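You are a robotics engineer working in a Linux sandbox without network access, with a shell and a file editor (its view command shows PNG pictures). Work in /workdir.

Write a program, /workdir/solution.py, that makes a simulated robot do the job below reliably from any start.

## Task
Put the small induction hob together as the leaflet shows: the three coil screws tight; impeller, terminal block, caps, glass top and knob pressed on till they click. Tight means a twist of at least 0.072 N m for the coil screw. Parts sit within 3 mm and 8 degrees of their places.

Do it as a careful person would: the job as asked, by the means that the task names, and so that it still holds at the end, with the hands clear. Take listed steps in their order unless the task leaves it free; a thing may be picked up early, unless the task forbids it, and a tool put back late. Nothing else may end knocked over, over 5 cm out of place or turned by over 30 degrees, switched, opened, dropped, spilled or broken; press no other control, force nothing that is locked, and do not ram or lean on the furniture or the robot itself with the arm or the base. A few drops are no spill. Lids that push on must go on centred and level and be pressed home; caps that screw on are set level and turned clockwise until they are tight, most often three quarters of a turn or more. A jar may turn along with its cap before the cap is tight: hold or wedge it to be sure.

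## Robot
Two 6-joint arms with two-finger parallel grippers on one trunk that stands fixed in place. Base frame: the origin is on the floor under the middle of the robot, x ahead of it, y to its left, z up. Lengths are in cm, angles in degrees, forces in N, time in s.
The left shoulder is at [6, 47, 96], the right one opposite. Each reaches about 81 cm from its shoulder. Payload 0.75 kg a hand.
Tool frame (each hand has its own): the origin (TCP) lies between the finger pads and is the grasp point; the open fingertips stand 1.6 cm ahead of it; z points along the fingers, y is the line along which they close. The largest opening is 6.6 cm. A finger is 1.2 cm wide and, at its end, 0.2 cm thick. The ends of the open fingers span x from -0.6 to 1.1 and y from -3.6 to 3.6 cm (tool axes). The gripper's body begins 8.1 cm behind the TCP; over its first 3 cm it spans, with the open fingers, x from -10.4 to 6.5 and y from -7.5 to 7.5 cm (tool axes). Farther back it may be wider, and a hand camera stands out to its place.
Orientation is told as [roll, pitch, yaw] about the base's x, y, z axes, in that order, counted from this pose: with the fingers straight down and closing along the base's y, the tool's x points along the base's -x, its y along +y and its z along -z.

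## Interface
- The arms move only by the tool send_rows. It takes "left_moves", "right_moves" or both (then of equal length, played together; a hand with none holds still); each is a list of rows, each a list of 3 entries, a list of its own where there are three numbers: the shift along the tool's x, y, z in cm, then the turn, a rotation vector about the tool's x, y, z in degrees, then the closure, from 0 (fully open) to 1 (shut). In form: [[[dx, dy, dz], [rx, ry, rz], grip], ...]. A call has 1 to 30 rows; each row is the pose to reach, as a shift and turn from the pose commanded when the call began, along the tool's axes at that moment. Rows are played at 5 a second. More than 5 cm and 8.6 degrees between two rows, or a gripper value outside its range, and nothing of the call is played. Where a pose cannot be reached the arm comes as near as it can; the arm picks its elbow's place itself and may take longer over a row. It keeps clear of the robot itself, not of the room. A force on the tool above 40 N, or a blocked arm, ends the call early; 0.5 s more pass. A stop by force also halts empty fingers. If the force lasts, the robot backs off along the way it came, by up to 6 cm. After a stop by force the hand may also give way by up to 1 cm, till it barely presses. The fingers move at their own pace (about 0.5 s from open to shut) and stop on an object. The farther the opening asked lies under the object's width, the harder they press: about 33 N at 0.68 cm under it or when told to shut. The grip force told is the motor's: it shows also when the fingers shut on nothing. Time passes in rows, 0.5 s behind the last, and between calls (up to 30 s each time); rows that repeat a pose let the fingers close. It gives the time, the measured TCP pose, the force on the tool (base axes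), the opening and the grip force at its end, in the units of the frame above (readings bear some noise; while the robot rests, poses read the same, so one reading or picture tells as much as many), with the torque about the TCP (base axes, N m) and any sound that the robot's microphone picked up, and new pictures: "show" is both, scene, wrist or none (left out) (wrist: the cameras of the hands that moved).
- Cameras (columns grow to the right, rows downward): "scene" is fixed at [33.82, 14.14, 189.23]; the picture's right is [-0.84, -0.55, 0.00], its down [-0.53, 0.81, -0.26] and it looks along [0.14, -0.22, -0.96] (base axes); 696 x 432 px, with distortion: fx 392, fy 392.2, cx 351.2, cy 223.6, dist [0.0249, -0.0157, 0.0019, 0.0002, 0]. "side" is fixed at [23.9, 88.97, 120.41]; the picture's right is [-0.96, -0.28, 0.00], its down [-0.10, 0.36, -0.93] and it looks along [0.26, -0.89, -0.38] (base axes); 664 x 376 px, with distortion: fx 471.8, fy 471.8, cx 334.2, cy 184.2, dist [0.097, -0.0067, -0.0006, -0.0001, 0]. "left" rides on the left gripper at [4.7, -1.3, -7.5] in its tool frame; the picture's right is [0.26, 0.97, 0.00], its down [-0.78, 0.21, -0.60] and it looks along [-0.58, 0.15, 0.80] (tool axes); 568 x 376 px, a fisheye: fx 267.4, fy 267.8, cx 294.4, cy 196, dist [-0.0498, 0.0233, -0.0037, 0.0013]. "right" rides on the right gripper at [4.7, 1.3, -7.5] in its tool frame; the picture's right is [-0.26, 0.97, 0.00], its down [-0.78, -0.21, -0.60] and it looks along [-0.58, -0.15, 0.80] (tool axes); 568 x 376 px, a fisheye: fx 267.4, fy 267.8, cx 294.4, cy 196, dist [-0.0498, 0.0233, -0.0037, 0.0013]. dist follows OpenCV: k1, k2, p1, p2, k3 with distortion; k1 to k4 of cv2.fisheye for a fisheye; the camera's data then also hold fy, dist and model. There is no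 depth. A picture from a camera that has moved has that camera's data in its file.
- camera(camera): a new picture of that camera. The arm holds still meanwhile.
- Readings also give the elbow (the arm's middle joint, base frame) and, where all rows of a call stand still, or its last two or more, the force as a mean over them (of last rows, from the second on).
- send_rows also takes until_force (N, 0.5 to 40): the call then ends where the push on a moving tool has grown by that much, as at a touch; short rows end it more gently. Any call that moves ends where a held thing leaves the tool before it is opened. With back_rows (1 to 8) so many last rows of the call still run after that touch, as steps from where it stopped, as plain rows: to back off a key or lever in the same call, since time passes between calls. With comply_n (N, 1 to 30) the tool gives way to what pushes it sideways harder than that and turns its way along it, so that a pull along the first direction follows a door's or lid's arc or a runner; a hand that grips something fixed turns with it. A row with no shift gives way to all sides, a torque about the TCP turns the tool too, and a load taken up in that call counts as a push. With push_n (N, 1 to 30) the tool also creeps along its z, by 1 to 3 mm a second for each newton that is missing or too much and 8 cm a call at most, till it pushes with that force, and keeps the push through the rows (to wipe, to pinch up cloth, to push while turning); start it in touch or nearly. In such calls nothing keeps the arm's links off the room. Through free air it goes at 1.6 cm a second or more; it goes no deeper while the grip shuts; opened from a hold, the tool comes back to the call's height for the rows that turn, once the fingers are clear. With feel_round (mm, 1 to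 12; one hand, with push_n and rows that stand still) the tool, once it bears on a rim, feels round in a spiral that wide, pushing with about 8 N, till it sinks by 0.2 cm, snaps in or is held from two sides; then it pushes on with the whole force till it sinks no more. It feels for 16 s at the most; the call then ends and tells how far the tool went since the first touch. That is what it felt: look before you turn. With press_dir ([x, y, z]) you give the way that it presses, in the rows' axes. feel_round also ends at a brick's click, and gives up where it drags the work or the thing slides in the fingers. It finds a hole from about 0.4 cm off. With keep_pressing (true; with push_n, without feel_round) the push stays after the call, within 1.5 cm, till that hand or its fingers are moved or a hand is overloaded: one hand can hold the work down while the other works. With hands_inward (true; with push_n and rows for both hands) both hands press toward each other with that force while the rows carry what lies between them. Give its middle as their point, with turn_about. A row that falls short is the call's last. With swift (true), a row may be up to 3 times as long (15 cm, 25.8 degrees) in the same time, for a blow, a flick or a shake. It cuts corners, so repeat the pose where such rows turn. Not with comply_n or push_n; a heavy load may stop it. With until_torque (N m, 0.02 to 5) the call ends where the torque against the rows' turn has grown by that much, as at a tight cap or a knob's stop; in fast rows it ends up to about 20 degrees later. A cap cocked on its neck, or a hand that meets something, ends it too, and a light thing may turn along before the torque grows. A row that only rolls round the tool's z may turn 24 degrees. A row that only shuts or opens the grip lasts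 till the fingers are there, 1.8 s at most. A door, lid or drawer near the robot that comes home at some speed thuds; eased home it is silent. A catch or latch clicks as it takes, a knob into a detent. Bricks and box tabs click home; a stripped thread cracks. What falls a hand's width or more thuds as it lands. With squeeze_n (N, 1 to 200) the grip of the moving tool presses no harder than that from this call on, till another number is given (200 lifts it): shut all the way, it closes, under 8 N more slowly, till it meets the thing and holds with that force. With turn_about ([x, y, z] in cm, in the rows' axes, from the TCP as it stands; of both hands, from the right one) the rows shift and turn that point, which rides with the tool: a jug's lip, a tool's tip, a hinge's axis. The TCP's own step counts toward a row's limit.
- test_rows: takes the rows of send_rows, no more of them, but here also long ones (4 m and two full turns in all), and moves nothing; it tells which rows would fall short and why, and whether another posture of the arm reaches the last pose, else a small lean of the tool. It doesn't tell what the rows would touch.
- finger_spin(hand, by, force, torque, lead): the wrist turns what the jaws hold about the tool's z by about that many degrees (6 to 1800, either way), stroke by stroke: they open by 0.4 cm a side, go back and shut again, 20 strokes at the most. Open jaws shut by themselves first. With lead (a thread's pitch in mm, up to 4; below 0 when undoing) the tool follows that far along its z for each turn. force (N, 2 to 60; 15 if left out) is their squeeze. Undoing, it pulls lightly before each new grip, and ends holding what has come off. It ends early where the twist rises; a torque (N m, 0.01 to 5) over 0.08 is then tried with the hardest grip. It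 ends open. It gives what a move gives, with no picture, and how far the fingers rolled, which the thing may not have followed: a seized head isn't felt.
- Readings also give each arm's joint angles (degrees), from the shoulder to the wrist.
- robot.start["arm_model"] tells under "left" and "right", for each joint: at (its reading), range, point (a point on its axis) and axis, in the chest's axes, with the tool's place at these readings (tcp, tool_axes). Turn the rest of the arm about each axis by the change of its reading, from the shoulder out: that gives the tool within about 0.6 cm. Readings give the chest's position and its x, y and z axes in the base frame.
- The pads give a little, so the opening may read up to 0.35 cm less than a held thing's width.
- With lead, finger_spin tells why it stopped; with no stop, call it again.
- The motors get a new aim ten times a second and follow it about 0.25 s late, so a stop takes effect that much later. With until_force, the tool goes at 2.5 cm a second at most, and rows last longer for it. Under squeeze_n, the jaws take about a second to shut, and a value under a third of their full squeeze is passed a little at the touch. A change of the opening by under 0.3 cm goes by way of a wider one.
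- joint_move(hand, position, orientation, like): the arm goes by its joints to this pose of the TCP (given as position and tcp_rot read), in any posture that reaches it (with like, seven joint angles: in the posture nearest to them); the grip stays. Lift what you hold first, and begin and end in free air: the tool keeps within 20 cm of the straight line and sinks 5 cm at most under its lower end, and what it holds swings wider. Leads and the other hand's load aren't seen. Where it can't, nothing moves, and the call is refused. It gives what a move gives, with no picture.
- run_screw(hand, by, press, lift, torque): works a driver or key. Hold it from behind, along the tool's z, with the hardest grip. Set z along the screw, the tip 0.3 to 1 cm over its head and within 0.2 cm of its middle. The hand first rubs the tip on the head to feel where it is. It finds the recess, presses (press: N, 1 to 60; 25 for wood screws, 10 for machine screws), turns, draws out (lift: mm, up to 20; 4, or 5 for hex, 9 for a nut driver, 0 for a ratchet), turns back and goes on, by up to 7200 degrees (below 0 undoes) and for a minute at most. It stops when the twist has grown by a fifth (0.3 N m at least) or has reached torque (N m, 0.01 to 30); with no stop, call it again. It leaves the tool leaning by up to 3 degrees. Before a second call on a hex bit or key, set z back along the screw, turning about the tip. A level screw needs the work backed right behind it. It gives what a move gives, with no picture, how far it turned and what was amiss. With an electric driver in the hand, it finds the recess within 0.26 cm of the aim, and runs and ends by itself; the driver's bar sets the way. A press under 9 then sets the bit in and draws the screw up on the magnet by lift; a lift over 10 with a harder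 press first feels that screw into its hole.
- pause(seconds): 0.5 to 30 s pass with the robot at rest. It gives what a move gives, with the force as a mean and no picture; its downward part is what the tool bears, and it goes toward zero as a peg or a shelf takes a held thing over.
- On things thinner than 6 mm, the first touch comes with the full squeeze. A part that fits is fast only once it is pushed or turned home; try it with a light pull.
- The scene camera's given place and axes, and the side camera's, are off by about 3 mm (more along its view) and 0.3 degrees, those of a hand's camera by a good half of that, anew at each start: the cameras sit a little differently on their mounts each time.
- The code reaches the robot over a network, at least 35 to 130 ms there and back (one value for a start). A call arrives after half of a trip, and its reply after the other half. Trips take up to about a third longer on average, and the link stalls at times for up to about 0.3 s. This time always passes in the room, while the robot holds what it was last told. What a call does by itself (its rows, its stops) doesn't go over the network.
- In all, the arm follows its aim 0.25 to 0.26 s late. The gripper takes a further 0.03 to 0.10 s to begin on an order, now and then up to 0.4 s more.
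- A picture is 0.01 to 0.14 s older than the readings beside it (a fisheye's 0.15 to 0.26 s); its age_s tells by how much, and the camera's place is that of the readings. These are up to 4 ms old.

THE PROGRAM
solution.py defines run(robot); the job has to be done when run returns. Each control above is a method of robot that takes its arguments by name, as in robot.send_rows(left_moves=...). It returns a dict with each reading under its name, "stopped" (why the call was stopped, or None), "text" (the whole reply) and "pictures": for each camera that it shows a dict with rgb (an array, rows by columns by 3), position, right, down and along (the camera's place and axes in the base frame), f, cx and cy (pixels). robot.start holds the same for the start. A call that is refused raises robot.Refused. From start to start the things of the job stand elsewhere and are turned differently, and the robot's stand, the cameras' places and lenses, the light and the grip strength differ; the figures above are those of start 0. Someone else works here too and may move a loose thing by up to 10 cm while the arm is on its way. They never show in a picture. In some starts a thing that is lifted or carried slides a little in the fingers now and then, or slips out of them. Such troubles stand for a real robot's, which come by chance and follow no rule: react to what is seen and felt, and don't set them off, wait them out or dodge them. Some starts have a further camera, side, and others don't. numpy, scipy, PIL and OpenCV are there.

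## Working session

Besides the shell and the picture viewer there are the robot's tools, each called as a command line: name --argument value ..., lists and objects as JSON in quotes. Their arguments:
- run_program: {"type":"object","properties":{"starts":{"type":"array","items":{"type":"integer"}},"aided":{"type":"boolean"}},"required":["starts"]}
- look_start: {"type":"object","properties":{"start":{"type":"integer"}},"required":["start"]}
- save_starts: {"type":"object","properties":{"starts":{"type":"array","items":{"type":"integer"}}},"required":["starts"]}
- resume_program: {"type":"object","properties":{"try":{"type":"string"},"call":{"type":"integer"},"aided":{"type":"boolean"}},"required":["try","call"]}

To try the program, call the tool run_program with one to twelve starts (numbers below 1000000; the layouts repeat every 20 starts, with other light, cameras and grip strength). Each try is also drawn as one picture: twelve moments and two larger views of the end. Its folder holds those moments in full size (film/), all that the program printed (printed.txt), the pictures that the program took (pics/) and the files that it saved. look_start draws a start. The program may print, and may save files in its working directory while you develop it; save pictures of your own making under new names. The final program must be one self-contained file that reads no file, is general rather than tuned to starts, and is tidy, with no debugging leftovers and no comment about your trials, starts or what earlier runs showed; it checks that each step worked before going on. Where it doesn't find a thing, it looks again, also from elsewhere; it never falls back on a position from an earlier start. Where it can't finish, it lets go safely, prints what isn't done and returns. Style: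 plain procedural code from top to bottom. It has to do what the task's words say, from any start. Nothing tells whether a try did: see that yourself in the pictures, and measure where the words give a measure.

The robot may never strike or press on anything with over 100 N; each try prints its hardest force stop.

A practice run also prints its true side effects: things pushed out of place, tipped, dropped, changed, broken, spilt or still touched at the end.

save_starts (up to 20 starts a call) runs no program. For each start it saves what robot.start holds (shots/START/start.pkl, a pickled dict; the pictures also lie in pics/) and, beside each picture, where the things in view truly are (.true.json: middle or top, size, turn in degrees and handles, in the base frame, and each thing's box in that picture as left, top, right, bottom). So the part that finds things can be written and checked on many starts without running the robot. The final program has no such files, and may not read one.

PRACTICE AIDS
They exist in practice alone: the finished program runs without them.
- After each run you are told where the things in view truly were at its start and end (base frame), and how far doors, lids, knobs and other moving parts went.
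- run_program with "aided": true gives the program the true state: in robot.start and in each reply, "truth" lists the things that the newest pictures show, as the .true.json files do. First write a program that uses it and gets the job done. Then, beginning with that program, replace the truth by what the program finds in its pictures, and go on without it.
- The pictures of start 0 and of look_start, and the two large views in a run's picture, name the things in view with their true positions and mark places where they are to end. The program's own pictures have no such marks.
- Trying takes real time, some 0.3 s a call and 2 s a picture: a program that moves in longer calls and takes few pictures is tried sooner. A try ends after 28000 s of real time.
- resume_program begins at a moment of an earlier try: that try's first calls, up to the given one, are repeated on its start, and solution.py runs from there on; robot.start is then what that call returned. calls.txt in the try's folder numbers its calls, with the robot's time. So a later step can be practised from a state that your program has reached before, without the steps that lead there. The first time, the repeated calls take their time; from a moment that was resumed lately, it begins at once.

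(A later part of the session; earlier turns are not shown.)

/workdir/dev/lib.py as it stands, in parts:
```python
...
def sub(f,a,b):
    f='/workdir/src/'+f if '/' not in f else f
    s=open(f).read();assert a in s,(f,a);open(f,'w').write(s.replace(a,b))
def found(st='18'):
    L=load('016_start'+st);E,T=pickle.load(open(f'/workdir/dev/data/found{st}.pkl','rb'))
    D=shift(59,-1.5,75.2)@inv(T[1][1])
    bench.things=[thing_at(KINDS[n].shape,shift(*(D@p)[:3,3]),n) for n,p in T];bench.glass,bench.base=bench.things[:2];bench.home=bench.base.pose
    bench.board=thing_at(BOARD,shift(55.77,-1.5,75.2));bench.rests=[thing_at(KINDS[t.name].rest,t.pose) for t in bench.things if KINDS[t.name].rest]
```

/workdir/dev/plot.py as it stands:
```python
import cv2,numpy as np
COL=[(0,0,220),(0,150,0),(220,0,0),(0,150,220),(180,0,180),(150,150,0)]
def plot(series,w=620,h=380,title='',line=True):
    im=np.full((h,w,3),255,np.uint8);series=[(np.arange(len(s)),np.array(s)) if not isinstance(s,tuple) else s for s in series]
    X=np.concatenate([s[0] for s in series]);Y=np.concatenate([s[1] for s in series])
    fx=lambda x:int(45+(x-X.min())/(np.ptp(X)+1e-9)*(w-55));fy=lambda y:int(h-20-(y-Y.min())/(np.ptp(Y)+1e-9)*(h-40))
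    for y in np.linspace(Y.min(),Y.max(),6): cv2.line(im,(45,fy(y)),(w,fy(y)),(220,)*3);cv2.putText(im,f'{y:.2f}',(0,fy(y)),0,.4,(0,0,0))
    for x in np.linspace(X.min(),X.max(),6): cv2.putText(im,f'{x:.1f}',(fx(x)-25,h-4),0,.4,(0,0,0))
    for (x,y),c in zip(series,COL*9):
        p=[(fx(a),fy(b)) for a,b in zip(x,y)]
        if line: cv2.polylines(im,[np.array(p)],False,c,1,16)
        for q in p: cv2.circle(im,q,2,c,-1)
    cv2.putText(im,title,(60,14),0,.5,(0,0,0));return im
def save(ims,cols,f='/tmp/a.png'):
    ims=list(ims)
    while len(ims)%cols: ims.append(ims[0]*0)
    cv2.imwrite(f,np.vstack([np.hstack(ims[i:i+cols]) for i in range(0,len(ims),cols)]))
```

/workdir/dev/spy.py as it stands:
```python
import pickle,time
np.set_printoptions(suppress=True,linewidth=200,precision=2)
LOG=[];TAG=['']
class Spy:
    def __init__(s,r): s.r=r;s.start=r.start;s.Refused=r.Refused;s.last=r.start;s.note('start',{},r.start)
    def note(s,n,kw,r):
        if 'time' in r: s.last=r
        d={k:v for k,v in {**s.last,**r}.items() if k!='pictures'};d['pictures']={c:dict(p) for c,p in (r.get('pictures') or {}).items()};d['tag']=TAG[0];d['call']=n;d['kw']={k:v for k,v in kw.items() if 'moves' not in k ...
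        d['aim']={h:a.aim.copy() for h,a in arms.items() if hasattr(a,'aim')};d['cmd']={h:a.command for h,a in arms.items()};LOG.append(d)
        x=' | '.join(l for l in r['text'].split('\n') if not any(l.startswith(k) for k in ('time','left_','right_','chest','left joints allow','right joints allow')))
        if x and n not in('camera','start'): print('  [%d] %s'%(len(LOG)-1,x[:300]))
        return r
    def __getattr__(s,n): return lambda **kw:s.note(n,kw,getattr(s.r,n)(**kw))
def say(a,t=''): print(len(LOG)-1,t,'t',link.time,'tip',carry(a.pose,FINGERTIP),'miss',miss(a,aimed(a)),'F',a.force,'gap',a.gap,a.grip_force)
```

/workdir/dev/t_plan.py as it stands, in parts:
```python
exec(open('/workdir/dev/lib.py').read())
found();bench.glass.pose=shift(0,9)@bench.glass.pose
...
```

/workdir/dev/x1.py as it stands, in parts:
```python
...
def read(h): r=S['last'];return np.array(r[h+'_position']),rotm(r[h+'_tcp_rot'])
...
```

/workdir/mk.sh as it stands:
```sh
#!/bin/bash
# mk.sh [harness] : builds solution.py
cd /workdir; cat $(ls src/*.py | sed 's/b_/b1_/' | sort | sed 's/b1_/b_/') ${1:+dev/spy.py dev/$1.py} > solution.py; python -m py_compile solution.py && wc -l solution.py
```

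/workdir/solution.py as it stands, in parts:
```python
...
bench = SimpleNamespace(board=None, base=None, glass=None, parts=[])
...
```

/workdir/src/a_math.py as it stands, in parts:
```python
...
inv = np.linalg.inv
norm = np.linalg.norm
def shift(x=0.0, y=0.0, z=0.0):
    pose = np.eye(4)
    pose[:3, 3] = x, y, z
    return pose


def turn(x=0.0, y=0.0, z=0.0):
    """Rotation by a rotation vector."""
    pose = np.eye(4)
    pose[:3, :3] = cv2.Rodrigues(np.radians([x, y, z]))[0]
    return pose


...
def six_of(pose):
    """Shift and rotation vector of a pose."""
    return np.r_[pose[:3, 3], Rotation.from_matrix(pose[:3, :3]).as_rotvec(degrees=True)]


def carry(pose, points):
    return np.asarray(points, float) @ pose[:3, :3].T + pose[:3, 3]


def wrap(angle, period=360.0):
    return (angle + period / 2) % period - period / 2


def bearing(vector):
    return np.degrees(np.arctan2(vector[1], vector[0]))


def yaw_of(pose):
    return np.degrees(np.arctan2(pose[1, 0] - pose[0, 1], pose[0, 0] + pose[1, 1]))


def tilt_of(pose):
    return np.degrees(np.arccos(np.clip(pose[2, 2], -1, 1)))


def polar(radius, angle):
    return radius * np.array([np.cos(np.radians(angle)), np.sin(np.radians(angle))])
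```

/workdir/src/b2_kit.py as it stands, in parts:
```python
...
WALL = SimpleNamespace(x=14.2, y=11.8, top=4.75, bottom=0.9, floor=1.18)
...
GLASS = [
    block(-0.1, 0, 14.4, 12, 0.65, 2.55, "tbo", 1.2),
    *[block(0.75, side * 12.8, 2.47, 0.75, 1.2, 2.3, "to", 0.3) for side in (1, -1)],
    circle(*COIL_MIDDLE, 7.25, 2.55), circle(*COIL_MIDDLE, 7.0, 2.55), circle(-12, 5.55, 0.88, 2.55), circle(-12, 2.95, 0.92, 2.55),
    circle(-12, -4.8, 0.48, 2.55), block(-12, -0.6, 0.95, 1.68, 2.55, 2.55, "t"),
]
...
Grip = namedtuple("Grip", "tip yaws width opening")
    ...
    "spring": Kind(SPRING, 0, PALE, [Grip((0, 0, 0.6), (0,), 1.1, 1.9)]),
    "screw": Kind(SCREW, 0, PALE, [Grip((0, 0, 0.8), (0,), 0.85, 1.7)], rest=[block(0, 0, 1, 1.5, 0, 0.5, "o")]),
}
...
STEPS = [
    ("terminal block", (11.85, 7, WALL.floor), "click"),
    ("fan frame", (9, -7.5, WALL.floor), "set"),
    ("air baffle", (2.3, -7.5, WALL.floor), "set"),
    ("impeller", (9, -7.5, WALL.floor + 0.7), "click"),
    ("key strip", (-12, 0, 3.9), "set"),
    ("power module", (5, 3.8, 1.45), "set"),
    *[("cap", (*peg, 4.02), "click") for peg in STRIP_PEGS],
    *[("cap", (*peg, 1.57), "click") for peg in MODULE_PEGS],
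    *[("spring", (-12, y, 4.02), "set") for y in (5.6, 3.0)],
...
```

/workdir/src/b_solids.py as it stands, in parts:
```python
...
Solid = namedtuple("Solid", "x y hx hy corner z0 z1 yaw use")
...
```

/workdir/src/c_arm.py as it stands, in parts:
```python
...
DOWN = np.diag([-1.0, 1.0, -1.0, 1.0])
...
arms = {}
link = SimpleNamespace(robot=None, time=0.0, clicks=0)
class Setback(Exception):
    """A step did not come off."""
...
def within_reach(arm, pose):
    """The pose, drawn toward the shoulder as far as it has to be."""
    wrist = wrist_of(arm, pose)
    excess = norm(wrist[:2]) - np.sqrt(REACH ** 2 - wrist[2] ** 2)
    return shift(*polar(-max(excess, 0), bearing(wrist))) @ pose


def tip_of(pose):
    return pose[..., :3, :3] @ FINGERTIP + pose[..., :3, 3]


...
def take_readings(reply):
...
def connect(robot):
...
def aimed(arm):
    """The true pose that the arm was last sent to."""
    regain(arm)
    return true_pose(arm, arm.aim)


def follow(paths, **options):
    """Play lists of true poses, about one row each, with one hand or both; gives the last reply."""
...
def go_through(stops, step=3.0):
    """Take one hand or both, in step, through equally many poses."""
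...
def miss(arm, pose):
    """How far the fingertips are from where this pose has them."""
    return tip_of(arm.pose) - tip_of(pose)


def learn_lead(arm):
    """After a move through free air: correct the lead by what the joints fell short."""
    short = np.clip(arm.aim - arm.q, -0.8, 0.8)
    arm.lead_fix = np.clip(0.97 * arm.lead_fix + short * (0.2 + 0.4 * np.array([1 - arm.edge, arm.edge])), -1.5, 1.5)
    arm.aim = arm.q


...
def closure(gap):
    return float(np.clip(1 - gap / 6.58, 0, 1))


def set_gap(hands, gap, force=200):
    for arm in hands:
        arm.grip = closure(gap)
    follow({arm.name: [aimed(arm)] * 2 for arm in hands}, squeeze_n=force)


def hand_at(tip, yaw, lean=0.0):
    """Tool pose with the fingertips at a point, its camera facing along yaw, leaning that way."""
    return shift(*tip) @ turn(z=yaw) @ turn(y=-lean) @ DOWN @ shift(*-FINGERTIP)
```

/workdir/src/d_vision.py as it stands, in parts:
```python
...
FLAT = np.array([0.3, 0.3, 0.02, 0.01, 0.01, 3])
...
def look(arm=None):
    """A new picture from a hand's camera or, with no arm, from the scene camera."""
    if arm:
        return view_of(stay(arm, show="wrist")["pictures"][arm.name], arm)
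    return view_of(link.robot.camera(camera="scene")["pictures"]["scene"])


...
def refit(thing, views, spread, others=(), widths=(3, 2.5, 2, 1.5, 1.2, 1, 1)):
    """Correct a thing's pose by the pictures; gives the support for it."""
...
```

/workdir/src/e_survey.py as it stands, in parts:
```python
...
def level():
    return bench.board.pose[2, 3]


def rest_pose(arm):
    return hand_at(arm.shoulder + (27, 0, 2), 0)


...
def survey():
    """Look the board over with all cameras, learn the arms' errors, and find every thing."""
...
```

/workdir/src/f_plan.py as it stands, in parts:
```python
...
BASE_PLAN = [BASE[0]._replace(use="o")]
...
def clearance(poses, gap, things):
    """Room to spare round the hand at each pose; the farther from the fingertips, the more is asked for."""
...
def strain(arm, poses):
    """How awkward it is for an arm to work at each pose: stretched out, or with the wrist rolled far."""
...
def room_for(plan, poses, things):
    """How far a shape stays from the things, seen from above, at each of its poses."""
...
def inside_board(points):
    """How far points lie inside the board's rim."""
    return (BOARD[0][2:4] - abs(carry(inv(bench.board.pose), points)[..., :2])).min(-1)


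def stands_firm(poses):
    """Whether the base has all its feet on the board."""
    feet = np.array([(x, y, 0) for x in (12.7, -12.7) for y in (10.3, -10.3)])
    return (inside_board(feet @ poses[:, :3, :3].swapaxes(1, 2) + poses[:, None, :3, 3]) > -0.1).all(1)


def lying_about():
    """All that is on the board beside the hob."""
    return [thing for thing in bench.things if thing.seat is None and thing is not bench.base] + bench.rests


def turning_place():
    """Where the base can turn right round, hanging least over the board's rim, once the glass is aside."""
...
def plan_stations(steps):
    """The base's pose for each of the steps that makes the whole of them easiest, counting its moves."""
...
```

```bash
cd /workdir && python - <<'E'
exec(open('/workdir/dev/lib.py').read())
sub('b2_kit.py','''    ("key strip", (-12, 0, 3.9), "set"),
    ("power module", (5, 3.8, 1.45), "set"),
''','''    ("power module", (5, 3.8, 1.45), "set"),
    ("key strip", (-12, 0, 3.9), "set"),
''')
sub('b2_kit.py','Grip((0, 0, 0.8), (0,), 0.85, 1.7)','Grip((0, 0, 0.88), (0,), 0.85, 1.6)')
E
cat > src/g_slide.py <<'E'
# ----------------------------------------------------------------------------
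# Getting about, and sliding the base and the glass over the board
# ----------------------------------------------------------------------------

def aloft(arm, pose):
    """The pose, raised clear of everything on the board."""
    return within_reach(arm, shift(z=max(level() + 10 - tip_of(pose)[2], 0)) @ pose)


def travel(goals):
    """Take one hand or both up, across and down to their goals; a hand without a goal first gets out of the way."""
    for hand, arm in arms.items():
        if hand not in goals and norm(miss(arm, rest_pose(arm))) > 3:
            go_through({hand: [aloft(arm, aimed(arm)), rest_pose(arm)]}, 4)
    go_through({hand: [aloft(arms[hand], aimed(arms[hand])), aloft(arms[hand], goal), within_reach(arms[hand], goal)]
                for hand, goal in goals.items()})


def on_board(pose):
    return shift(*pose[:2, 3], level()) @ turn(z=yaw_of(pose))


def set_pose(thing, pose):
    """Note a thing's new pose; what is fitted goes along with the base."""
    thing.pose = pose
    for part in bench.things:
        if part.seat is not None:
            part.pose = bench.base.pose @ part.seat


def track(poses):
    """Closely spaced poses on the board that lead through the given ones."""
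    path = [on_board(poses[0])]
    for start, goal in zip(poses, poses[1:]):
        way, angle = (goal - start)[:2, 3], wrap(yaw_of(goal) - yaw_of(start))
        count = int(round(max(norm(way) / 0.8, abs(angle) / 3)))
        path += [on_board(shift(*way * i / count) @ start @ turn(z=angle * i / count)) for i in range(1, count + 1)]
    return np.array(path)


def wall_holds():
    """Tool poses in the base's frame that pinch the top of its wall."""
    holds = []
    for side in range(4):
        depth, half = (WALL.y, WALL.x) if side % 2 else (WALL.x, WALL.y)
        for along, facing, lean, cant in itertools.product(np.linspace(2.6 - half, half - 2.6, 11), (90, -90), (0, 15, 30), (0, 7, -7)):
            holds.append(turn(z=90 * side) @ shift(depth, along, WALL.top - 0.9) @ turn(y=cant) @ hand_at((0, 0, 0), facing, lean))
    return np.array(holds)


def stroke_costs(arm, holds, path, gap):
    """For each hold (rows), the worst strain from the path's start up to each of its poses (columns)."""
    costs = strain(arm, path @ holds[:, None]) + (np.array([tilt_of(hold @ DOWN) for hold in holds])[:, None] / 25) ** 2
    usable = np.flatnonzero(costs[:, 0] < np.inf)
    costs[usable[clearance(path[0] @ holds[usable], gap, bench.things + bench.rests) < 0.1]] = np.inf
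    return np.maximum.accumulate(costs, axis=1)


def plan_stroke(path):
    """Holds for both hands that take the base farthest along a path, and the number of poses that they cover."""
    holds = wall_holds()
    left, right = (stroke_costs(arm, holds, path, 1.8) for arm in arms.values())
    bodies = (holds @ (-2, 0, -10, 1))[:, :3]
    apart = cdist(tip_of(holds), tip_of(holds))
    spans = np.where((cdist(bodies, bodies) > 22) & (apart > 15), 40 / (apart + 1), np.inf)
    for end in np.flatnonzero(stands_firm(path) | (np.arange(len(path)) == len(path) - 1))[::-1]:
        pairs = left[:, end, None] + right[:, end] + spans
        if end and pairs.min() < np.inf:
            return dict(zip(arms, holds[list(np.unravel_index(pairs.argmin(), pairs.shape))])), end + 1
    raise Setback("no hold on the base")


def sliding_loads(tips, start, goal, friction):
    """Forces at one or two fingertips that slide a thing on four feet from one pose toward another."""
    feet = polar(16, np.arange(45, 360, 90)).T @ np.eye(2, 3)
    pulls = carry(goal, feet) - carry(start, feet)
    pulls *= friction / 4 / (norm(pulls, axis=1, keepdims=True) + 1e-9)
    moment = np.cross(carry(start, feet) - tips.mean(0), pulls).sum(0) * (0, 0, 1)
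    levers = tips - tips.mean(0)
    return pulls.sum(0) / len(tips) + np.cross(moment, levers) / ((levers ** 2).sum() + 1e-9)


def felt_pose(holds):
    """Where the hands have the thing that they hold."""
    poses = [arms[hand].pose @ inv(hold) for hand, hold in holds.items()]
    tips, points = tip_of(np.array([arms[hand].pose for hand in holds])), tip_of(np.array(list(holds.values())))
    yaw = bearing(tips[1] - tips[0]) - bearing(points[1] - points[0]) if len(holds) > 1 else yaw_of(poses[0])
    return shift(*tips.mean(0)) @ turn(z=yaw) @ shift(*-points.mean(0))


def take_hold(thing, holds, opening, width):
    """Look where a large thing stands and grip it; gives the holds as they came out."""
    hands = [arms[hand] for hand in holds]
    for arm in hands:
        arm.grip = closure(opening)
    travel({hand: shift(z=4) @ thing.pose @ hold for hand, hold in holds.items()})
    confirm(thing, [look(arm) for arm in hands])
    go_through({hand: [shift(z=2.4) @ thing.pose @ hold] for hand, hold in holds.items()})
    for arm in hands:
        learn_lead(arm)
    go_through({hand: [shift(z=z) @ thing.pose @ hold for z in (2.2, 0)] for hand, hold in holds.items()}, 0.8)
    if max(miss(arm, aimed(arm))[2] for arm in hands) > 0.45:
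        raise Setback(f"the fingers landed on the {thing.name}")
    set_gap(hands, 0)
    if max(abs(arm.gap - width) for arm in hands) > 0.25 + 0.05 * width:
        raise Setback(f"the fingers missed the {thing.name}")
    return {arm.name: inv(on_board(thing.pose)) @ arm.pose for arm in hands}


def let_go(hands, opening):
    """Stop pushing, and open the fingers where they are."""
    for arm in hands:
        arm.load = np.zeros(3)
    follow({arm.name: [arm.pose] for arm in hands})
    set_gap(hands, opening)


def slide(thing, holds, path, friction):
    """Slide a held thing along a path, pulling the harder the more it trails."""
    hands = [arms[hand] for hand in holds]
    extra = np.zeros((len(hands), 3))
    for poses in np.array_split(path[1:], np.ceil((len(path) - 1) / 3)):
        loads = sliding_loads(tip_of(np.array([arm.pose for arm in hands])), thing.pose, poses[-1], friction) + extra
        for arm, load in zip(hands, loads):
            arm.load = load * (1, 1, 0)
        follow({hand: poses @ hold for hand, hold in holds.items()})
        set_pose(thing, on_board(felt_pose(holds)))
        lags = -np.array([miss(arm, aimed(arm)) for arm in hands])
        note("slide", six_of(thing.pose)[[0, 1, 5]], six_of(poses[-1])[[0, 1, 5]], lags.ravel(), loads[:, :2].ravel())
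        if norm(lags, axis=1).max() > 3.5:
            raise Setback(f"the {thing.name} does not slide")
        extra = np.clip(extra + 1.2 * lags, -5, 5)


def move_base(station):
    """Bring the base to a station, stroke by stroke."""
    base, middle = bench.base, turning_place()
    for _ in range(12):
        angle = wrap(yaw_of(station) - yaw_of(base.pose))
        if abs(angle) < 3 and norm((station - base.pose)[:2, 3]) < 0.7:
            return
        turning = [shift(*middle) @ turn(z=yaw_of(pose)) for pose in (base.pose, station) if abs(angle) > 6]
        path = track([base.pose, *turning, station])
        holds, count = plan_stroke(path)
        slide(base, take_hold(base, holds, 1.8, 0.35), path[:count], 8)
        let_go(arms.values(), 1.8)
    raise Setback("the base does not get to its station")


def handle_holds(sides=(1, -1)):
    """Tool poses in the glass's frame that span a handle."""
    return np.array([hand_at((0.75, side * 13.3 + np.sign(facing) * 0.9 * np.tan(np.radians(lean)), 0.85), facing, lean)
                     for side in sides for facing in (90, -90) for lean in range(0, 40, 5)])


def move_glass(goal):
    """Slide the glass to a place on the board by one of its handles."""
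    glass, holds = bench.glass, handle_holds()
    for _ in range(5):
        path = track([glass.pose, goal])
        if len(path) < 2:
            return
        costs = np.array([stroke_costs(arm, holds, path, 6.3) for arm in arms.values()])
        count = (costs < np.inf).any((0, 1)).sum()
        if count < 2:
            break
        hand, i = np.unravel_index(costs[..., count - 1].argmin(), costs.shape[:2])
        arm = list(arms.values())[hand]
        slide(glass, take_hold(glass, {arm.name: holds[i]}, 6.3, 4.95), path[:count], 3)
        let_go([arm], 6.3)
    raise Setback("the glass does not get to its place")


def put_glass_aside():
    """Slide the glass away from the base, as far as the board bears it well."""
    away = polar(1, bearing((bench.glass.pose - bench.base.pose)[:2, 3]))
    goals = np.array([shift(*away * distance) @ on_board(bench.glass.pose) for distance in np.arange(0, 12, 0.5)])
    others = [thing for thing in lying_about() if thing is not bench.glass]
    fine = (inside_board(goals[:, :3, 3]) > 7) & (room_for(GLASS[:3], goals, others) > 1)
    move_glass(goals[np.cumprod(fine[1:]).sum()])


def confirm(thing, views):
    """Correct a thing's pose by close pictures."""
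    before = thing.pose
    support = refit(thing, views, FLAT + (0, 0, 0.08, 0.1, 0.1, 0), bench.things, (5, 4, 3, 3, 2, 2, 1.5, 1, 1))
    set_pose(thing, thing.pose)
    note("confirm", thing.name, round(support, 2), six_of(inv(before) @ thing.pose))
    if support < 0.35:
        raise Setback(f"the {thing.name} is not where it was")


def note(*words):
    print(round(link.time), *words, file=open("notes.txt", "a"))


E
cat > dev/t_plan2.py <<'E'
exec(open('/workdir/dev/lib.py').read())
found();bench.glass.pose=shift(0,9)@bench.glass.pose
m=turning_place();base=bench.base
for x,y,a in ((56.5,-1.75,180),(54,-1.75,-90),(54,7.75,-90),(54,7.75,90),(54,-2.25,90),(56.5,-1.75,0)):
    station=shift(x,y,75.2)@turn(z=a)
    for k in range(9):
        angle=wrap(a-yaw_of(base.pose))
        if abs(angle)<3 and norm((station-base.pose)[:2,3])<.7: break
        path=track([base.pose,*[shift(*m)@turn(z=yaw_of(p)) for p in(base.pose,station) if abs(angle)>6],station]);t=time.time()
        H,c=plan_stroke(path);base.pose=path[c-1];print(six_of(base.pose)[[0,1,5]],*[(tip_of(h)[:2],round(tilt_of(h@DOWN))) for h in H.values()],round(time.time()-t,1))
E
python dev/t_plan2.py
```

```text
[60.5   1.75 -9.  ] (array([-11.6,  11.8]), 7) (array([-11.6, -11.8]), 7) 0.3Traceback (most recent call last):
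  File "/workdir/dev/t_plan2.py", line 10, in <module>
    H,c=plan_stroke(path);base.pose=path[c-1];print(six_of(base.pose)[[0,1,5]],*[(tip_of(h)[:2],round(tilt_of(h@DOWN))) for h in H.values()],round(time.time()-t,1))
        ~~~~~~~~~~~^^^^^^
  File "/workdir/src/g_slide.py", line 70, in plan_stroke
    raise Setback("no hold on the base")
Setback: no hold on the base
```

```bash
cd /workdir && cat > /tmp/p.py <<'E'
exec(open('/workdir/dev/lib.py').read())
found();bench.glass.pose=shift(0,9)@bench.glass.pose
m=turning_place();base=bench.base
def stands_firm(p): return np.ones(len(p),bool)
src=open('/workdir/src/g_slide.py').read();src=src[src.index('def wall_holds'):src.index('def sliding_loads')]
for rep in ([],[('< 0.1]','< -0.5]')],[('< 0.1]','< -0.5]'),('(0, 7, -7)','(0,7,-7,14,-14)')]):
    s=src
    for a,b in rep: s=s.replace(a,b)
    exec(s);o=[]
    for a in range(0,-180,-12):
        base.pose=shift(*m)@turn(z=a);path=track([base.pose,base.pose@turn(z=-120)])
        try: o.append(3*plan_stroke(path)[1]-3)
        except Setback: o.append(0)
    print(o)
H=wall_holds();base.pose=np.eye(4);print(clearance(H[90:108],1.8,[base]))
E
python /tmp/p.py
```

```text
[np.int64(60), np.int64(48), np.int64(36), np.int64(87), np.int64(87), np.int64(87), np.int64(75), np.int64(63), np.int64(60), np.int64(57), np.int64(93), np.int64(87), np.int64(90), np.int64(84), np.int64(72)]
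[np.int64(60), np.int64(48), np.int64(36), np.int64(87), np.int64(87), np.int64(87), np.int64(75), np.int64(63), np.int64(60), np.int64(57), np.int64(93), np.int64(87), np.int64(90), np.int64(84), np.int64(72)]
[np.int64(63), np.int64(60), np.int64(60), np.int64(87), np.int64(93), np.int64(93), np.int64(81), np.int64(81), np.int64(75), np.int64(75), np.int64(93), np.int64(93), np.int64(90), np.int64(84), np.int64(75)]
[0.4  0.4  0.4  0.4  0.4  0.4  0.4  0.4  0.4  0.4  0.4  0.4  0.4  0.36 0.36 0.4  0.4  0.4 ]
```

```bash
cd /workdir && python - <<'E'
exec(open('/workdir/dev/lib.py').read())
f='g_slide.py'
sub(f,'''def move_base(station):
    """Bring the base to a station, stroke by stroke."""
    base, middle = bench.base, turning_place()
    for _ in range(12):
        angle = wrap(yaw_of(station) - yaw_of(base.pose))
        if abs(angle) < 3 and norm((station - base.pose)[:2, 3]) < 0.7:
            return
        turning = [shift(*middle) @ turn(z=yaw_of(pose)) for pose in (base.pose, station) if abs(angle) > 6]
        path = track([base.pose, *turning, station])
''','''def base_path(start, goal):
    """Straight to the goal or, to turn, by way of the turning place, with the feet kept on the board where there is room."""
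    if abs(wrap(yaw_of(goal) - yaw_of(start))) < 8:
        return track([start, goal])
    middle = turning_place()
    path = track([start, *[shift(*middle) @ turn(z=yaw_of(pose)) for pose in (start, goal)], goal])
    inward = max((polar(0.25, angle) for angle in range(0, 360, 10)), key=lambda way: inside_board(middle + (*way, 0)))
    room = np.cumprod([room_for(BASE_PLAN, shift(*inward * i) @ path, lying_about()) > 1 for i in range(1, 10)], axis=0).sum(0)
    room[[0, -1]] = 0
    numbers = np.arange(len(path))
    return np.array([shift(*inward * (room + abs(numbers - i)).min()) @ path[i] for i in numbers])


def move_base(station):
    """Bring the base to a station, stroke by stroke."""
    base = bench.base
    for _ in range(12):
        if abs(wrap(yaw_of(station) - yaw_of(base.pose))) < 3 and norm((station - base.pose)[:2, 3]) < 0.7:
            return
        path = base_path(base.pose, station)
''')
sub(f,"arm.load = load * (1, 1, 0)","arm.load = np.r_[load[:2], -2.5 * (thing is bench.base)]")
sub(f,"path[:count], 8)","path[:count], 10)")
sub('f_plan.py',"> -0.1).all(1)","> -0.2).all(1)")
E
python dev/t_plan2.py
cat >> dev/spy.py <<'E'
import os,traceback
def keep(name):
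    n=len(LOG)-1+BASECALL[0];pickle.dump((n,arms,vars(bench)),open(f'state_{name}.pkl','wb'));print('state',name,'call',n,'t',link.time)
BASECALL=[0]
def recall(path):
    n,a,b=pickle.load(open(path,'rb'));arms.update(a);vars(bench).update(b);BASECALL[0]=n
_look=look;VIEWS=[]
def look(arm=None):
    v=_look(arm);VIEWS.append(dict(i=len(LOG)-1,t=link.time,hand=arm and arm.name,errors={h:a.errors for h,a in arms.items()},mounts={h:a.mount for h,a in arms.items()},board=bench.board and bench.board.pose,things=[(t.name,t.pose,t.seat) for t in bench.things]));return v
def run(robot):
    spy=Spy(robot);link.robot=spy
    try:
        if RESUME: recall(RESUME);take_readings(robot.start)
        else: connect(spy)
        main()
    except Setback as e: print('SETBACK',e,traceback.format_exc()[-400:])
    finally: pickle.dump(LOG,open('log.pkl','wb'));pickle.dump(VIEWS,open('views.pkl','wb'))
E
cat > dev/x5.py <<'E'
RESUME=None
def main():
    survey();keep('survey');print([round(t.sureness,2) for t in bench.things])
    put_glass_aside();keep('glass')
    S=plan_stations(STEPS);move_base(S[0]);keep('base')
E
./mk.sh x5
```

```text
[60.5   1.75 -9.  ] (array([-11.6,  11.8]), 7) (array([-11.6, -11.8]), 7) 0.4
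1387 solution.pyTraceback (most recent call last):
  File "/workdir/dev/t_plan2.py", line 10, in <module>
    H,c=plan_stroke(path);base.pose=path[c-1];print(six_of(base.pose)[[0,1,5]],*[(tip_of(h)[:2],round(tilt_of(h@DOWN))) for h in H.values()],round(time.time()-t,1))
        ~~~~~~~~~~~^^^^^^
  File "/workdir/src/g_slide.py", line 70, in plan_stroke
    raise Setback("no hold on the base")
Setback: no hold on the base
```

run_program --starts '[18]' --aided true

```text
start 18: the program crashed; ended at 55 s after 31 calls; force stops 0; side effects: none; picture: runs/018_start18/film.png
truly, at the start (base frame, cm): cooling fan frame middle [69.8, -41.5, 76.0], turned -90.0 degrees; green power module middle [49.8, -23.5, 77.1], turned -90.0 degrees; key and display strip middle [39.8, -1.5, 78.1], turned -90.0 degrees; touch key spring middle [52.8, -34.5, 76.0], turned -90.0 degrees; touch key spring middle [52.8, -39.0, 76.0], turned -90.0 degrees; air baffle middle [46.8, -41.5, 76.3], turned -90.0 degrees; induction coil middle [65.4, -25.5, 76.8], turned -90.0 degrees; sensor holder middle [52.8, -43.5, 75.9], turned -90.0 degrees; heat sensor middle [40.8, -32.5, 76.0], turned -90.0 degrees; fan impeller middle [60.3, -41.5, 75.9], turned -90.0 degrees; red retaining cap middle [39.8, 15.0, 75.8], turned -90.0 degrees; red retaining cap middle [39.8, 19.4, 75.8], turned -90.0 degrees; red retaining cap middle [39.8, 23.8, 75.8], turned -90.0 degrees; red retaining cap middle [39.8, 28.2, 75.8], turned -90.0 degrees; mains terminal block middle [46.8, -34.0, 76.0], turned -90.0 degrees; coil screw middle [40.8, -17.5, 75.8], turned -90.0 degrees
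truly, at the end (base frame, cm): cooling fan frame middle [69.8, -41.5, 76.0], turned -90.0 degrees; green power module middle [49.8, -23.5, 77.1], turned -90.0 degrees; key and display strip middle [39.8, -1.5, 78.1], turned -90.0 degrees; touch key spring middle [52.8, -34.5, 76.0], turned -90.0 degrees; touch key spring middle [52.8, -39.0, 76.0], turned -90.0 degrees; air baffle middle [46.8, -41.5, 76.3], turned -90.0 degrees; induction coil middle [65.4, -25.5, 76.8], turned -90.0 degrees; sensor holder middle [52.8, -43.5, 75.9], turned -90.0 degrees; heat sensor middle [40.8, -32.5, 76.0], turned -90.0 degrees; fan impeller middle [60.3, -41.5, 75.9], turned -90.0 degrees; red retaining cap middle [39.8, 15.0, 75.8], turned -90.0 degrees; red retaining cap middle [39.8, 19.4, 75.8], turned -90.0 degrees; red retaining cap middle [39.8, 23.8, 75.8], turned -90.0 degrees; red retaining cap middle [39.8, 28.2, 75.8], turned -90.0 degrees; mains terminal block middle [46.8, -34.0, 76.0], turned -90.0 degrees; coil screw middle [40.8, -17.5, 75.8], turned -90.0 degrees
Traceback (most recent call last):
  File "solution.py", line 1380, in run
    main()
    ~~~~^^
  File "solution.py", line 1385, in main
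    survey();keep('survey');print([round(t.sureness,2) for t in bench.things])
             ~~~~^^^^^^^^^^
  File "solution.py", line 1368, in keep
    n=len(LOG)-1+BASECALL[0];pickle.dump((n,arms,vars(bench)),open(f'state_{name}.pkl','wb'));print('state',name,'call',n,'t',link.time)
                             ~~~~~~~~~~~^^^^^^^^^^^^^^^^^^^^^^^^^^^^^^^^^^^^^^^^^^^^^^^^^^^^^
_pickle.PicklingError: Can't pickle <class '<run_path>.Solid'>: import of module '<run_path>' failed
```

```bash
cd /workdir; cat runs/018*/notes.txt; tail -3 runs/018*/calls.txt | cut -c1-200
```

```text
29 50.5 s send_rows
30 51.3 s send_rows
31 55.3 s send_rowscat: 'runs/018*/notes.txt': No such file or directory
```

```bash
cd /workdir && wc -l src/*.py | tail -9 && python - <<'E'
s=open('dev/spy.py').read()
s=s.replace("import os,traceback\n","import os,traceback,sys,types\n_m=sys.modules['kit']=types.ModuleType('kit');_m.Solid=Solid;Solid.__module__='kit'\n")
open('dev/spy.py','w').write(s)
open('dev/lib.py','a').write("import types\n_m=sys.modules['kit']=types.ModuleType('kit');_m.Solid=Solid;Solid.__module__='kit'\n")
exec(open('/workdir/dev/lib.py').read())
found();bench.glass.pose=shift(0,9)@bench.glass.pose
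base=bench.base;base.pose=shift(60.5,1.75,75.2)@turn(z=-9)
P=base_path(base.pose,shift(56.5,-1.75,75.2)@turn(z=180));print([(round(yaw_of(p)),float(p[0,3]),int(f)) for p,f in zip(P,stands_firm(P))][:30])
E
```

```text
   67 src/a_math.py
  125 src/b2_kit.py
  124 src/b_solids.py
  231 src/c_arm.py
  235 src/d_vision.py
  212 src/e_survey.py
  150 src/f_plan.py
  207 src/g_slide.py
 1351 total
[(-9, 60.5, 1), (-12, 60.25000000000001, 1), (-15, 60.00000000000001, 1), (-18, 59.75000000000001, 0), (-21, 59.75000000000001, 0), (-24, 60.00000000000001, 0), (-27, 60.25000000000001, 0), (-30, 60.50000000000001, 0), (-33, 60.50000000000001, 0), (-36, 60.50000000000001, 0), (-39, 60.50000000000001, 0), (-42, 60.50000000000001, 0), (-45, 60.50000000000001, 0), (-48, 60.50000000000001, 0), (-51, 60.25000000000001, 0), (-54, 60.25000000000001, 0), (-57, 60.00000000000001, 0), (-60, 59.75000000000001, 0), (-63, 59.50000000000001, 1), (-66, 59.25000000000001, 1), (-69, 59.00000000000001, 1), (-72, 58.75000000000001, 1), (-75, 58.50000000000001, 1), (-78, 58.25000000000001, 1), (-81, 58.25000000000001, 1), (-84, 58.25000000000001, 1), (-87, 58.25000000000001, 1), (-90, 58.25000000000001, 1), (-93, 58.25000000000001, 1), (-96, 58.25000000000001, 1)]
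```

```bash
cd /workdir && python - <<'E'
exec(open('/workdir/dev/lib.py').read())
f='g_slide.py'
sub(f,"np.linspace(2.6 - half, half - 2.6, 11), (90, -90), (0, 15, 30), (0, 7, -7))","np.linspace(2.1 - half, half - 2.1, 11), (90, -90), (0, 15, 30), (0, 12, -12))")
sub(f,"1.8, 0.35)","1.8, 0.4)");sub(f,"0.25 + 0.05 * width","0.3 + 0.03 * width")
E
python dev/t_plan2.py | sed 's/array//g'; ./mk.sh x5
```

```text
[60.5   1.75 -9.  ] (([-12.1,  11.8]), 0) (([-12.1, -11.8]), 12) 0.4
1388 solution.pyTraceback (most recent call last):
  File "/workdir/dev/t_plan2.py", line 10, in <module>
    H,c=plan_stroke(path);base.pose=path[c-1];print(six_of(base.pose)[[0,1,5]],*[(tip_of(h)[:2],round(tilt_of(h@DOWN))) for h in H.values()],round(time.time()-t,1))
        ~~~~~~~~~~~^^^^^^
  File "/workdir/src/g_slide.py", line 70, in plan_stroke
    raise Setback("no hold on the base")
Setback: no hold on the base
```

run_program --starts '[18]' --aided true

```text
start 18: the program ran to its end; ended at 111 s after 44 calls; force stops 0; side effects: none; picture: runs/019_start18/film.png
truly, at the start (base frame, cm): cooling fan frame middle [69.8, -41.5, 76.0], turned -90.0 degrees; green power module middle [49.8, -23.5, 77.1], turned -90.0 degrees; key and display strip middle [39.8, -1.5, 78.1], turned -90.0 degrees; touch key spring middle [52.8, -34.5, 76.0], turned -90.0 degrees; touch key spring middle [52.8, -39.0, 76.0], turned -90.0 degrees; air baffle middle [46.8, -41.5, 76.3], turned -90.0 degrees; induction coil middle [65.4, -25.5, 76.8], turned -90.0 degrees; sensor holder middle [52.8, -43.5, 75.9], turned -90.0 degrees; heat sensor middle [40.8, -32.5, 76.0], turned -90.0 degrees; fan impeller middle [60.3, -41.5, 75.9], turned -90.0 degrees; red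 retaining cap middle [39.8, 15.0, 75.8], turned -90.0 degrees; red retaining cap middle [39.8, 19.4, 75.8], turned -90.0 degrees; red retaining cap middle [39.8, 23.8, 75.8], turned -90.0 degrees; red retaining cap middle [39.8, 28.2, 75.8], turned -90.0 degrees; mains terminal block middle [46.8, -34.0, 76.0], turned -90.0 degrees; coil screw middle [40.8, -17.5, 75.8], turned -90.0 degrees
truly, at the end (base frame, cm): cooling fan frame middle [69.8, -41.5, 76.0], turned -90.0 degrees; green power module middle [49.8, -25.3, 77.1], turned -96.0 degrees; key and display strip middle [39.8, -1.5, 78.1], turned -90.0 degrees; touch key spring middle [52.8, -34.5, 76.0], turned -90.0 degrees; touch key spring middle [52.8, -39.0, 76.0], turned -90.0 degrees; air baffle middle [46.8, -41.5, 76.3], turned -90.0 degrees; induction coil middle [65.5, -27.2, 76.8], turned -81.0 degrees; sensor holder middle [52.8, -43.5, 75.9], turned -90.0 degrees; heat sensor middle [40.8, -32.5, 76.0], turned -90.0 degrees; fan impeller middle [60.3, -41.5, 75.9], turned -90.0 degrees; red retaining cap middle [39.8, 15.0, 75.8], turned -90.0 degrees; red retaining cap middle [39.8, 19.4, 75.8], turned -90.0 degrees; red retaining cap middle [39.8, 23.8, 75.8], turned -90.0 degrees; red retaining cap middle [39.8, 28.2, 75.8], turned -90.0 degrees; mains terminal block middle [46.8, -34.0, 76.0], turned -90.0 degrees; coil screw middle [40.8, -17.5, 75.8], turned -90.0 degrees
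state survey call 31 t 55.4
[np.float64(0.77), np.float64(0.64), np.float64(0.71), np.float64(0.71), np.float64(0.72), np.float64(0.75), np.float64(0.62), np.float64(0.83), np.float64(0.88), np.float64(0.71), np.float64(0.87), np.float64(0.82), np.float64(0.9), np.float64(0.8), np.float64(0.77), np.float64(0.74), np.float64(0.71), np.float64(0.68), np.float64(0.6), np.float64(0.71), np.float64(0.66), np.float64(0.64)]
state glass call 42 t 102.1
  [44] stopped in row 8 (left hand): the held thing left the tool; the commanded pose is now the measured one
SETBACK stopped in row 8 (left hand): the held thing left the tool; the commanded pose is now the measured one ^^^^^^^^^^^^
  File "solution.py", line 504, in go_through
    follow({hand: path[1:] for hand, path in paths.items()})
    ~~~~~~^^^^^^^^^^^^^^^^^^^^^^^^^^^^^^^^^^^^^^^^^^^^^^^^^^
  File "solution.py", line 466, in follow
    raise Setback(reply["stopped"] or "out of reach")
<run_path>.Setback: stopped in row 8 (left hand): the held thing left the tool; the commanded pose is now the measured one
```

```bash
cd /workdir; cat runs/019*/notes.txt
```

```text
91 confirm glass top 0.85 [ 0.14 -0.03 -0.08 -0.07  0.08  0.17]
96 slide [58.47 28.88 -0.56] [58.6  30.    0.16] [-0.04  1.13 -0.04] [-0.16  3.  ]
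98 slide [58.4  33.3  -0.46] [58.6  32.46  0.16] [ 0.05 -0.84 -0.02] [0.06 4.35]
99 slide [58.73 35.36  0.84] [58.6  34.91  0.16] [ 0.03 -0.45 -0.04] [0.39 3.32]
100 slide [58.69 36.27 -0.37] [58.61 36.55  0.16] [-0.2   0.28 -0.03] [-0.26  2.77]
```

```bash
cd /workdir; ls runs/019*/film runs/019*/pics | tr '\n' ' '; python - <<'E'
exec(open('/workdir/dev/lib.py').read())
L=load('019*')
for i in range(31,45):
    d=L[i];take_readings(d);print(i,d['time'],*[f"{tip_of(a.pose)} {a.gap} {a.force}" for a in arms.values()],d['kw'])
print(L[44]['text'])
E
```

```text
runs/019_start18/film: 00_0s.png 01_6s.png 02_17s.png 03_23s.png 04_29s.png 05_35s.png 06_48s.png 07_55s.png 08_90s.png 09_95s.png 10_109s.png 11_111s.png  runs/019_start18/pics: 000_left.json 000_left.png 000_right.json 000_right.png 000_scene.json 000_scene.png 000_side.json 000_side.png 006_scene.json 006_scene.png 008_left.json 008_left.png 011_left.json 011_left.png 013_left.json 013_left.png 016_left.json 016_left.png 018_left.json 018_left.png 021_left.json 021_left.png 025_right.json 025_right.png 027_right.json 027_right.png 030_right.json 030_right.png 032_right.json 032_right.png 035_right.json 035_right.png 037_right.json 037_right.png 042_left.json 042_left.png 31 55.4 [32.72 47.16 98.03] 6.61 [ 2.6 -0.5 -0.3] [ 32.98 -47.01  98.05] 6.61 [4.4 0.  0.2] {}
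32 90.0 [59.78 40.76 79.94] 6.29 [-0.1 -0.4  2.6] [ 32.74 -47.09  98.09] 6.61 [1.1 0.7 0.5] {}
33 90.8 [59.77 40.76 79.91] 6.29 [ 0.58 -0.31  2.52] [ 32.74 -47.09  98.09] 6.61 [ 0.9  -0.04 -0.55] {'show': 'wrist'}
34 92.0 [59.75 40.74 78.28] 6.29 [-0.7  0.5  1.7] [ 32.74 -47.09  98.09] 6.61 [ 0.8 -0.4  0. ] {}
35 94.2 [59.72 40.63 75.66] 6.29 [-5.7  0.8  2. ] [ 32.73 -47.09  98.1 ] 6.61 [0.6 0.1 0.1] {}
36 95.3 [59.84 40.7  75.68] 4.96 [-6.43  0.59  3.05] [ 32.73 -47.09  98.1 ] 6.61 [ 0.92 -0.14  0.19] {'squeeze_n': 200}
37 96.5 [59.79 42.08 75.72] 4.99 [10.  -5.7 -3.1] [ 32.73 -47.09  98.1 ] 6.61 [ 0.5 -0.1  0. ] {}
38 97.7 [59.71 46.57 75.71] 4.99 [-0.4 -1.3 -4. ] [ 32.73 -47.09  98.11] 6.61 [1.1 0.5 0.8] {}
39 99.1 [59.74 48.68 75.73] 4.96 [-3.2 -2.7 -4.4] [ 32.73 -47.09  98.11] 6.61 [ 0.9 -0.2 -0.2] {}
40 100.2 [59.98 49.61 75.72] 4.96 [-7.9 -2.6 -0.7] [ 32.73 -47.09  98.11] 6.61 [ 0.6  0.5 -0.6] {}
41 100.9 [60.1  49.63 75.72] 4.96 [-11.5   0.2   2.2] [ 32.73 -47.09  98.11] 6.61 [ 0.1  0.7 -0.5] {}
42 102.1 [60.19 49.61 75.7 ] 6.26 [-6.12 -0.26  1.64] [ 32.73 -47.1   98.11] 6.61 [ 0.72  0.05 -0.38] {'squeeze_n': 200}
43 109.3 [61.69 31.83 84.73] 5.1 [-14.9  14.8   3. ] [ 38.01 -27.67  92.13] 1.8 [-4.2 -2.3  0.6] {}
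44 111.4 [61.08 11.43 84.21] 1.8 [12.9 -7.6 -0.7] [ 42.8  -12.01  86.91] 1.8 [ 6.3  5.3 -0.5] {}
time: 111.4
left_position: [60.93, 11.72, 85.79]
left_tcp_rot: [-10.4, -17.3, -1.8]
left_ft_force: [12.9, -7.6, -0.7]
left_wrist_torque: [0.08, 0.17, 0.02]
left_finger_gap: 1.8
left_gripper_force: 0.0
left_joint angles: [32.6, 57.7, 0.0, 37.0, 0.3, 65.2, 29.1]
left_elbow: [30.01, 31.6, 107.01]
right_position: [42.66, -11.69, 88.48]
right_tcp_rot: [-8.7, -2.4, 70.8]
right_ft_force: [6.3, 5.3, -0.5]
right_wrist_torque: [-0.04, 0.05, 0.01]
right_finger_gap: 1.8
right_gripper_force: 0.0
right_joint angles: [46.7, 31.3, 0.0, 78.8, -7.7, 64.4, -21.0]
right_elbow: [20.22, -32.0, 118.52]
left joints allow a turn about the tool's z of: [200.0, -140.0]
right joints allow a turn about the tool's z of: [190.0, -150.0]
chest position: [-0.01, -0.01, 96.0]
chest axes: [[1.0, 0.0, 0.0], [0.0, 1.0, 0.0], [0.0, 0.0, 1.0]]
stopped in row 8 (left hand): the held thing left the tool; the commanded pose is now the measured one
```

View /workdir/runs/019_start18/film.png

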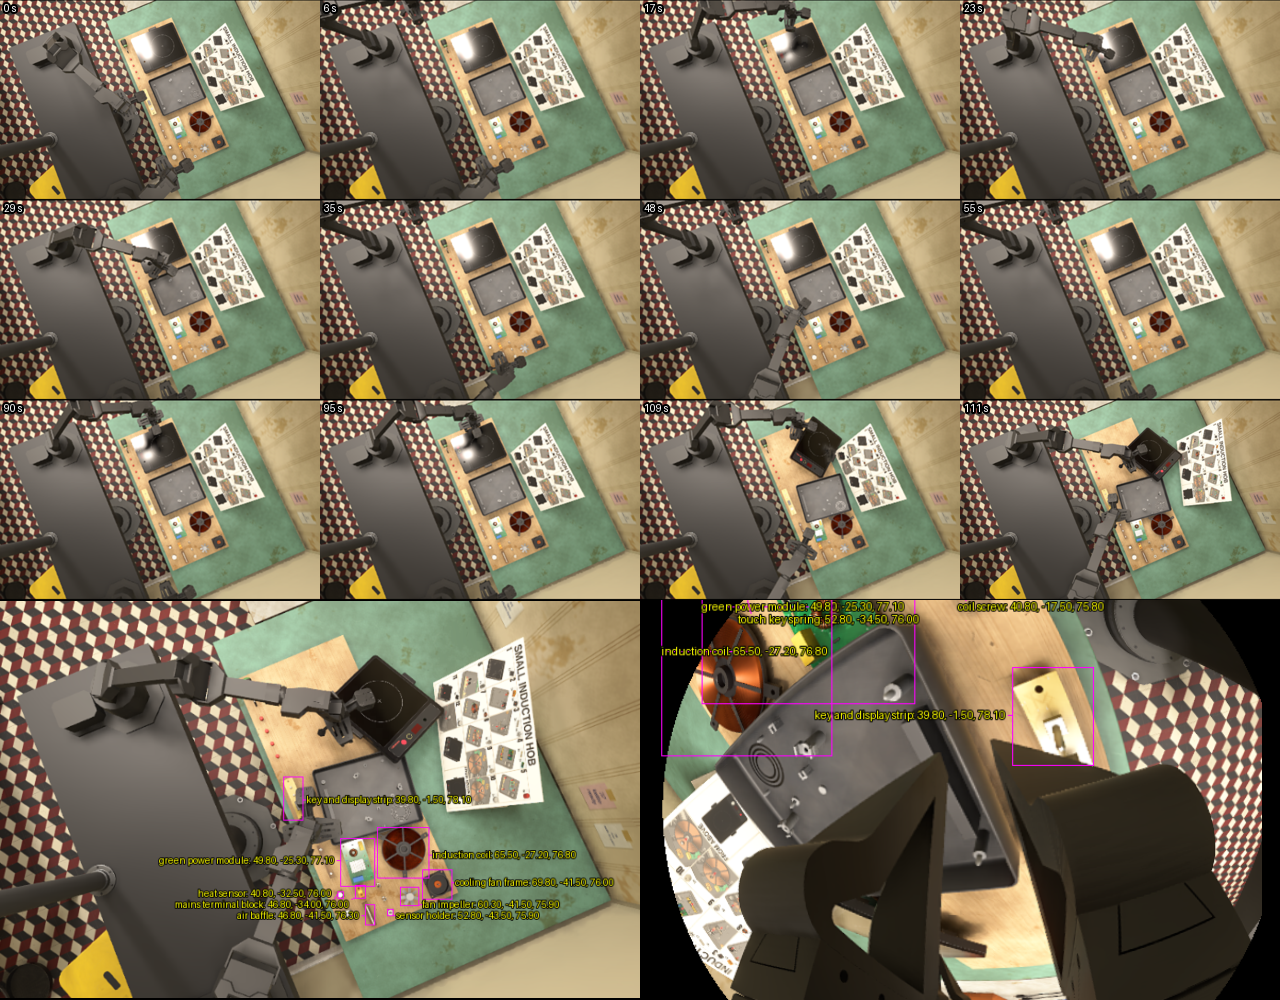

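```bash
cd /workdir && python - <<'E'
exec(open('/workdir/dev/lib.py').read())
f='g_slide.py'
sub(f,'''"""Stop pushing, and open the fingers where they are."""''','''"""Stop pushing, open the fingers where they are, and lift them clear."""''')
sub(f,'''    set_gap(hands, opening)

''','''    set_gap(hands, opening)
    go_through({arm.name: [within_reach(arm, shift(z=3.5) @ aimed(arm))] for arm in hands}, 1.2)

''')
sub(f,"extra + 1.2 * lags","extra + 0.5 * lags")
found();bench.glass.pose=shift(0,9)@bench.glass.pose
base=bench.base;H=wall_holds()
for x,a in((60.5,-9),(59.5,-15),(59.3,-18)):
    base.pose=shift(x,1.75,75.2)@turn(z=a)
    P=base_path(base.pose,shift(56.5,-1.75,75.2)@turn(z=180))
    for arm in arms.values():
        n=(stroke_costs(arm,H,P,1.8)<np.inf).sum(1).reshape(44,-1).max(1)
        print(a,arm.name,[(tuple(tip_of(H[18*i])[:2].round().astype(int).tolist()),round(yaw_of(P[k-1]))) for i,k in enumerate(n) if k>8])
E
```

```text
-9 left [((-2, 12), -42), ((-5, 12), -54), ((-7, 12), -66), ((-10, 12), -72), ((-12, 12), -66), ((-14, 10), -93), ((-14, 8), -99), ((-14, 6), -105), ((-14, 4), -96), ((-14, 2), -102), ((-14, 0), -90), ((-14, -2), -96), ((-14, -4), -102), ((-14, -6), -90), ((-14, -8), -90), ((-14, -10), -93)]
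-9 right [((-14, -2), -36), ((-14, -4), -42), ((-14, -6), -54), ((-14, -8), -60), ((-14, -10), -54), ((-12, -12), -60), ((-10, -12), -66), ((-7, -12), -60), ((-5, -12), -66), ((-2, -12), -57), ((0, -12), -63), ((2, -12), -54), ((5, -12), -60)]
-15 left [((-2, 12), -42), ((-5, 12), -54), ((-7, 12), -66), ((-10, 12), -72), ((-12, 12), -66), ((-14, 10), -93), ((-14, 8), -99), ((-14, 6), -105), ((-14, 4), -108), ((-14, 2), -102), ((-14, 0), -105), ((-14, -2), -111), ((-14, -4), -102), ((-14, -6), -105), ((-14, -8), -111), ((-14, -10), -93), ((-10, -12), -114)]
-15 right [((-14, -2), -36), ((-14, -4), -42), ((-14, -6), -54), ((-14, -8), -60), ((-14, -10), -54), ((-12, -12), -60), ((-10, -12), -66), ((-7, -12), -75), ((-5, -12), -66), ((-2, -12), -75), ((0, -12), -63), ((2, -12), -72), ((5, -12), -60), ((7, -12), -69)]
-18 left [((-2, 12), -42), ((-5, 12), -54), ((-7, 12), -66), ((-10, 12), -72), ((-12, 12), -66), ((-14, 10), -93), ((-14, 8), -99), ((-14, 6), -105), ((-14, 4), -108), ((-14, 2), -114), ((-14, 0), -105), ((-14, -2), -111), ((-14, -4), -117), ((-14, -6), -105), ((-14, -8), -111), ((-14, -10), -117), ((-12, -12), -111), ((-10, -12), -120), ((-7, -12), -114)]
-18 right [((-14, -2), -36), ((-14, -4), -42), ((-14, -6), -54), ((-14, -8), -60), ((-14, -10), -54), ((-12, -12), -75), ((-10, -12), -66), ((-7, -12), -75), ((-5, -12), -66), ((-2, -12), -75), ((0, -12), -81), ((2, -12), -72), ((5, -12), -81), ((7, -12), -69), ((10, -12), -78)]
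```

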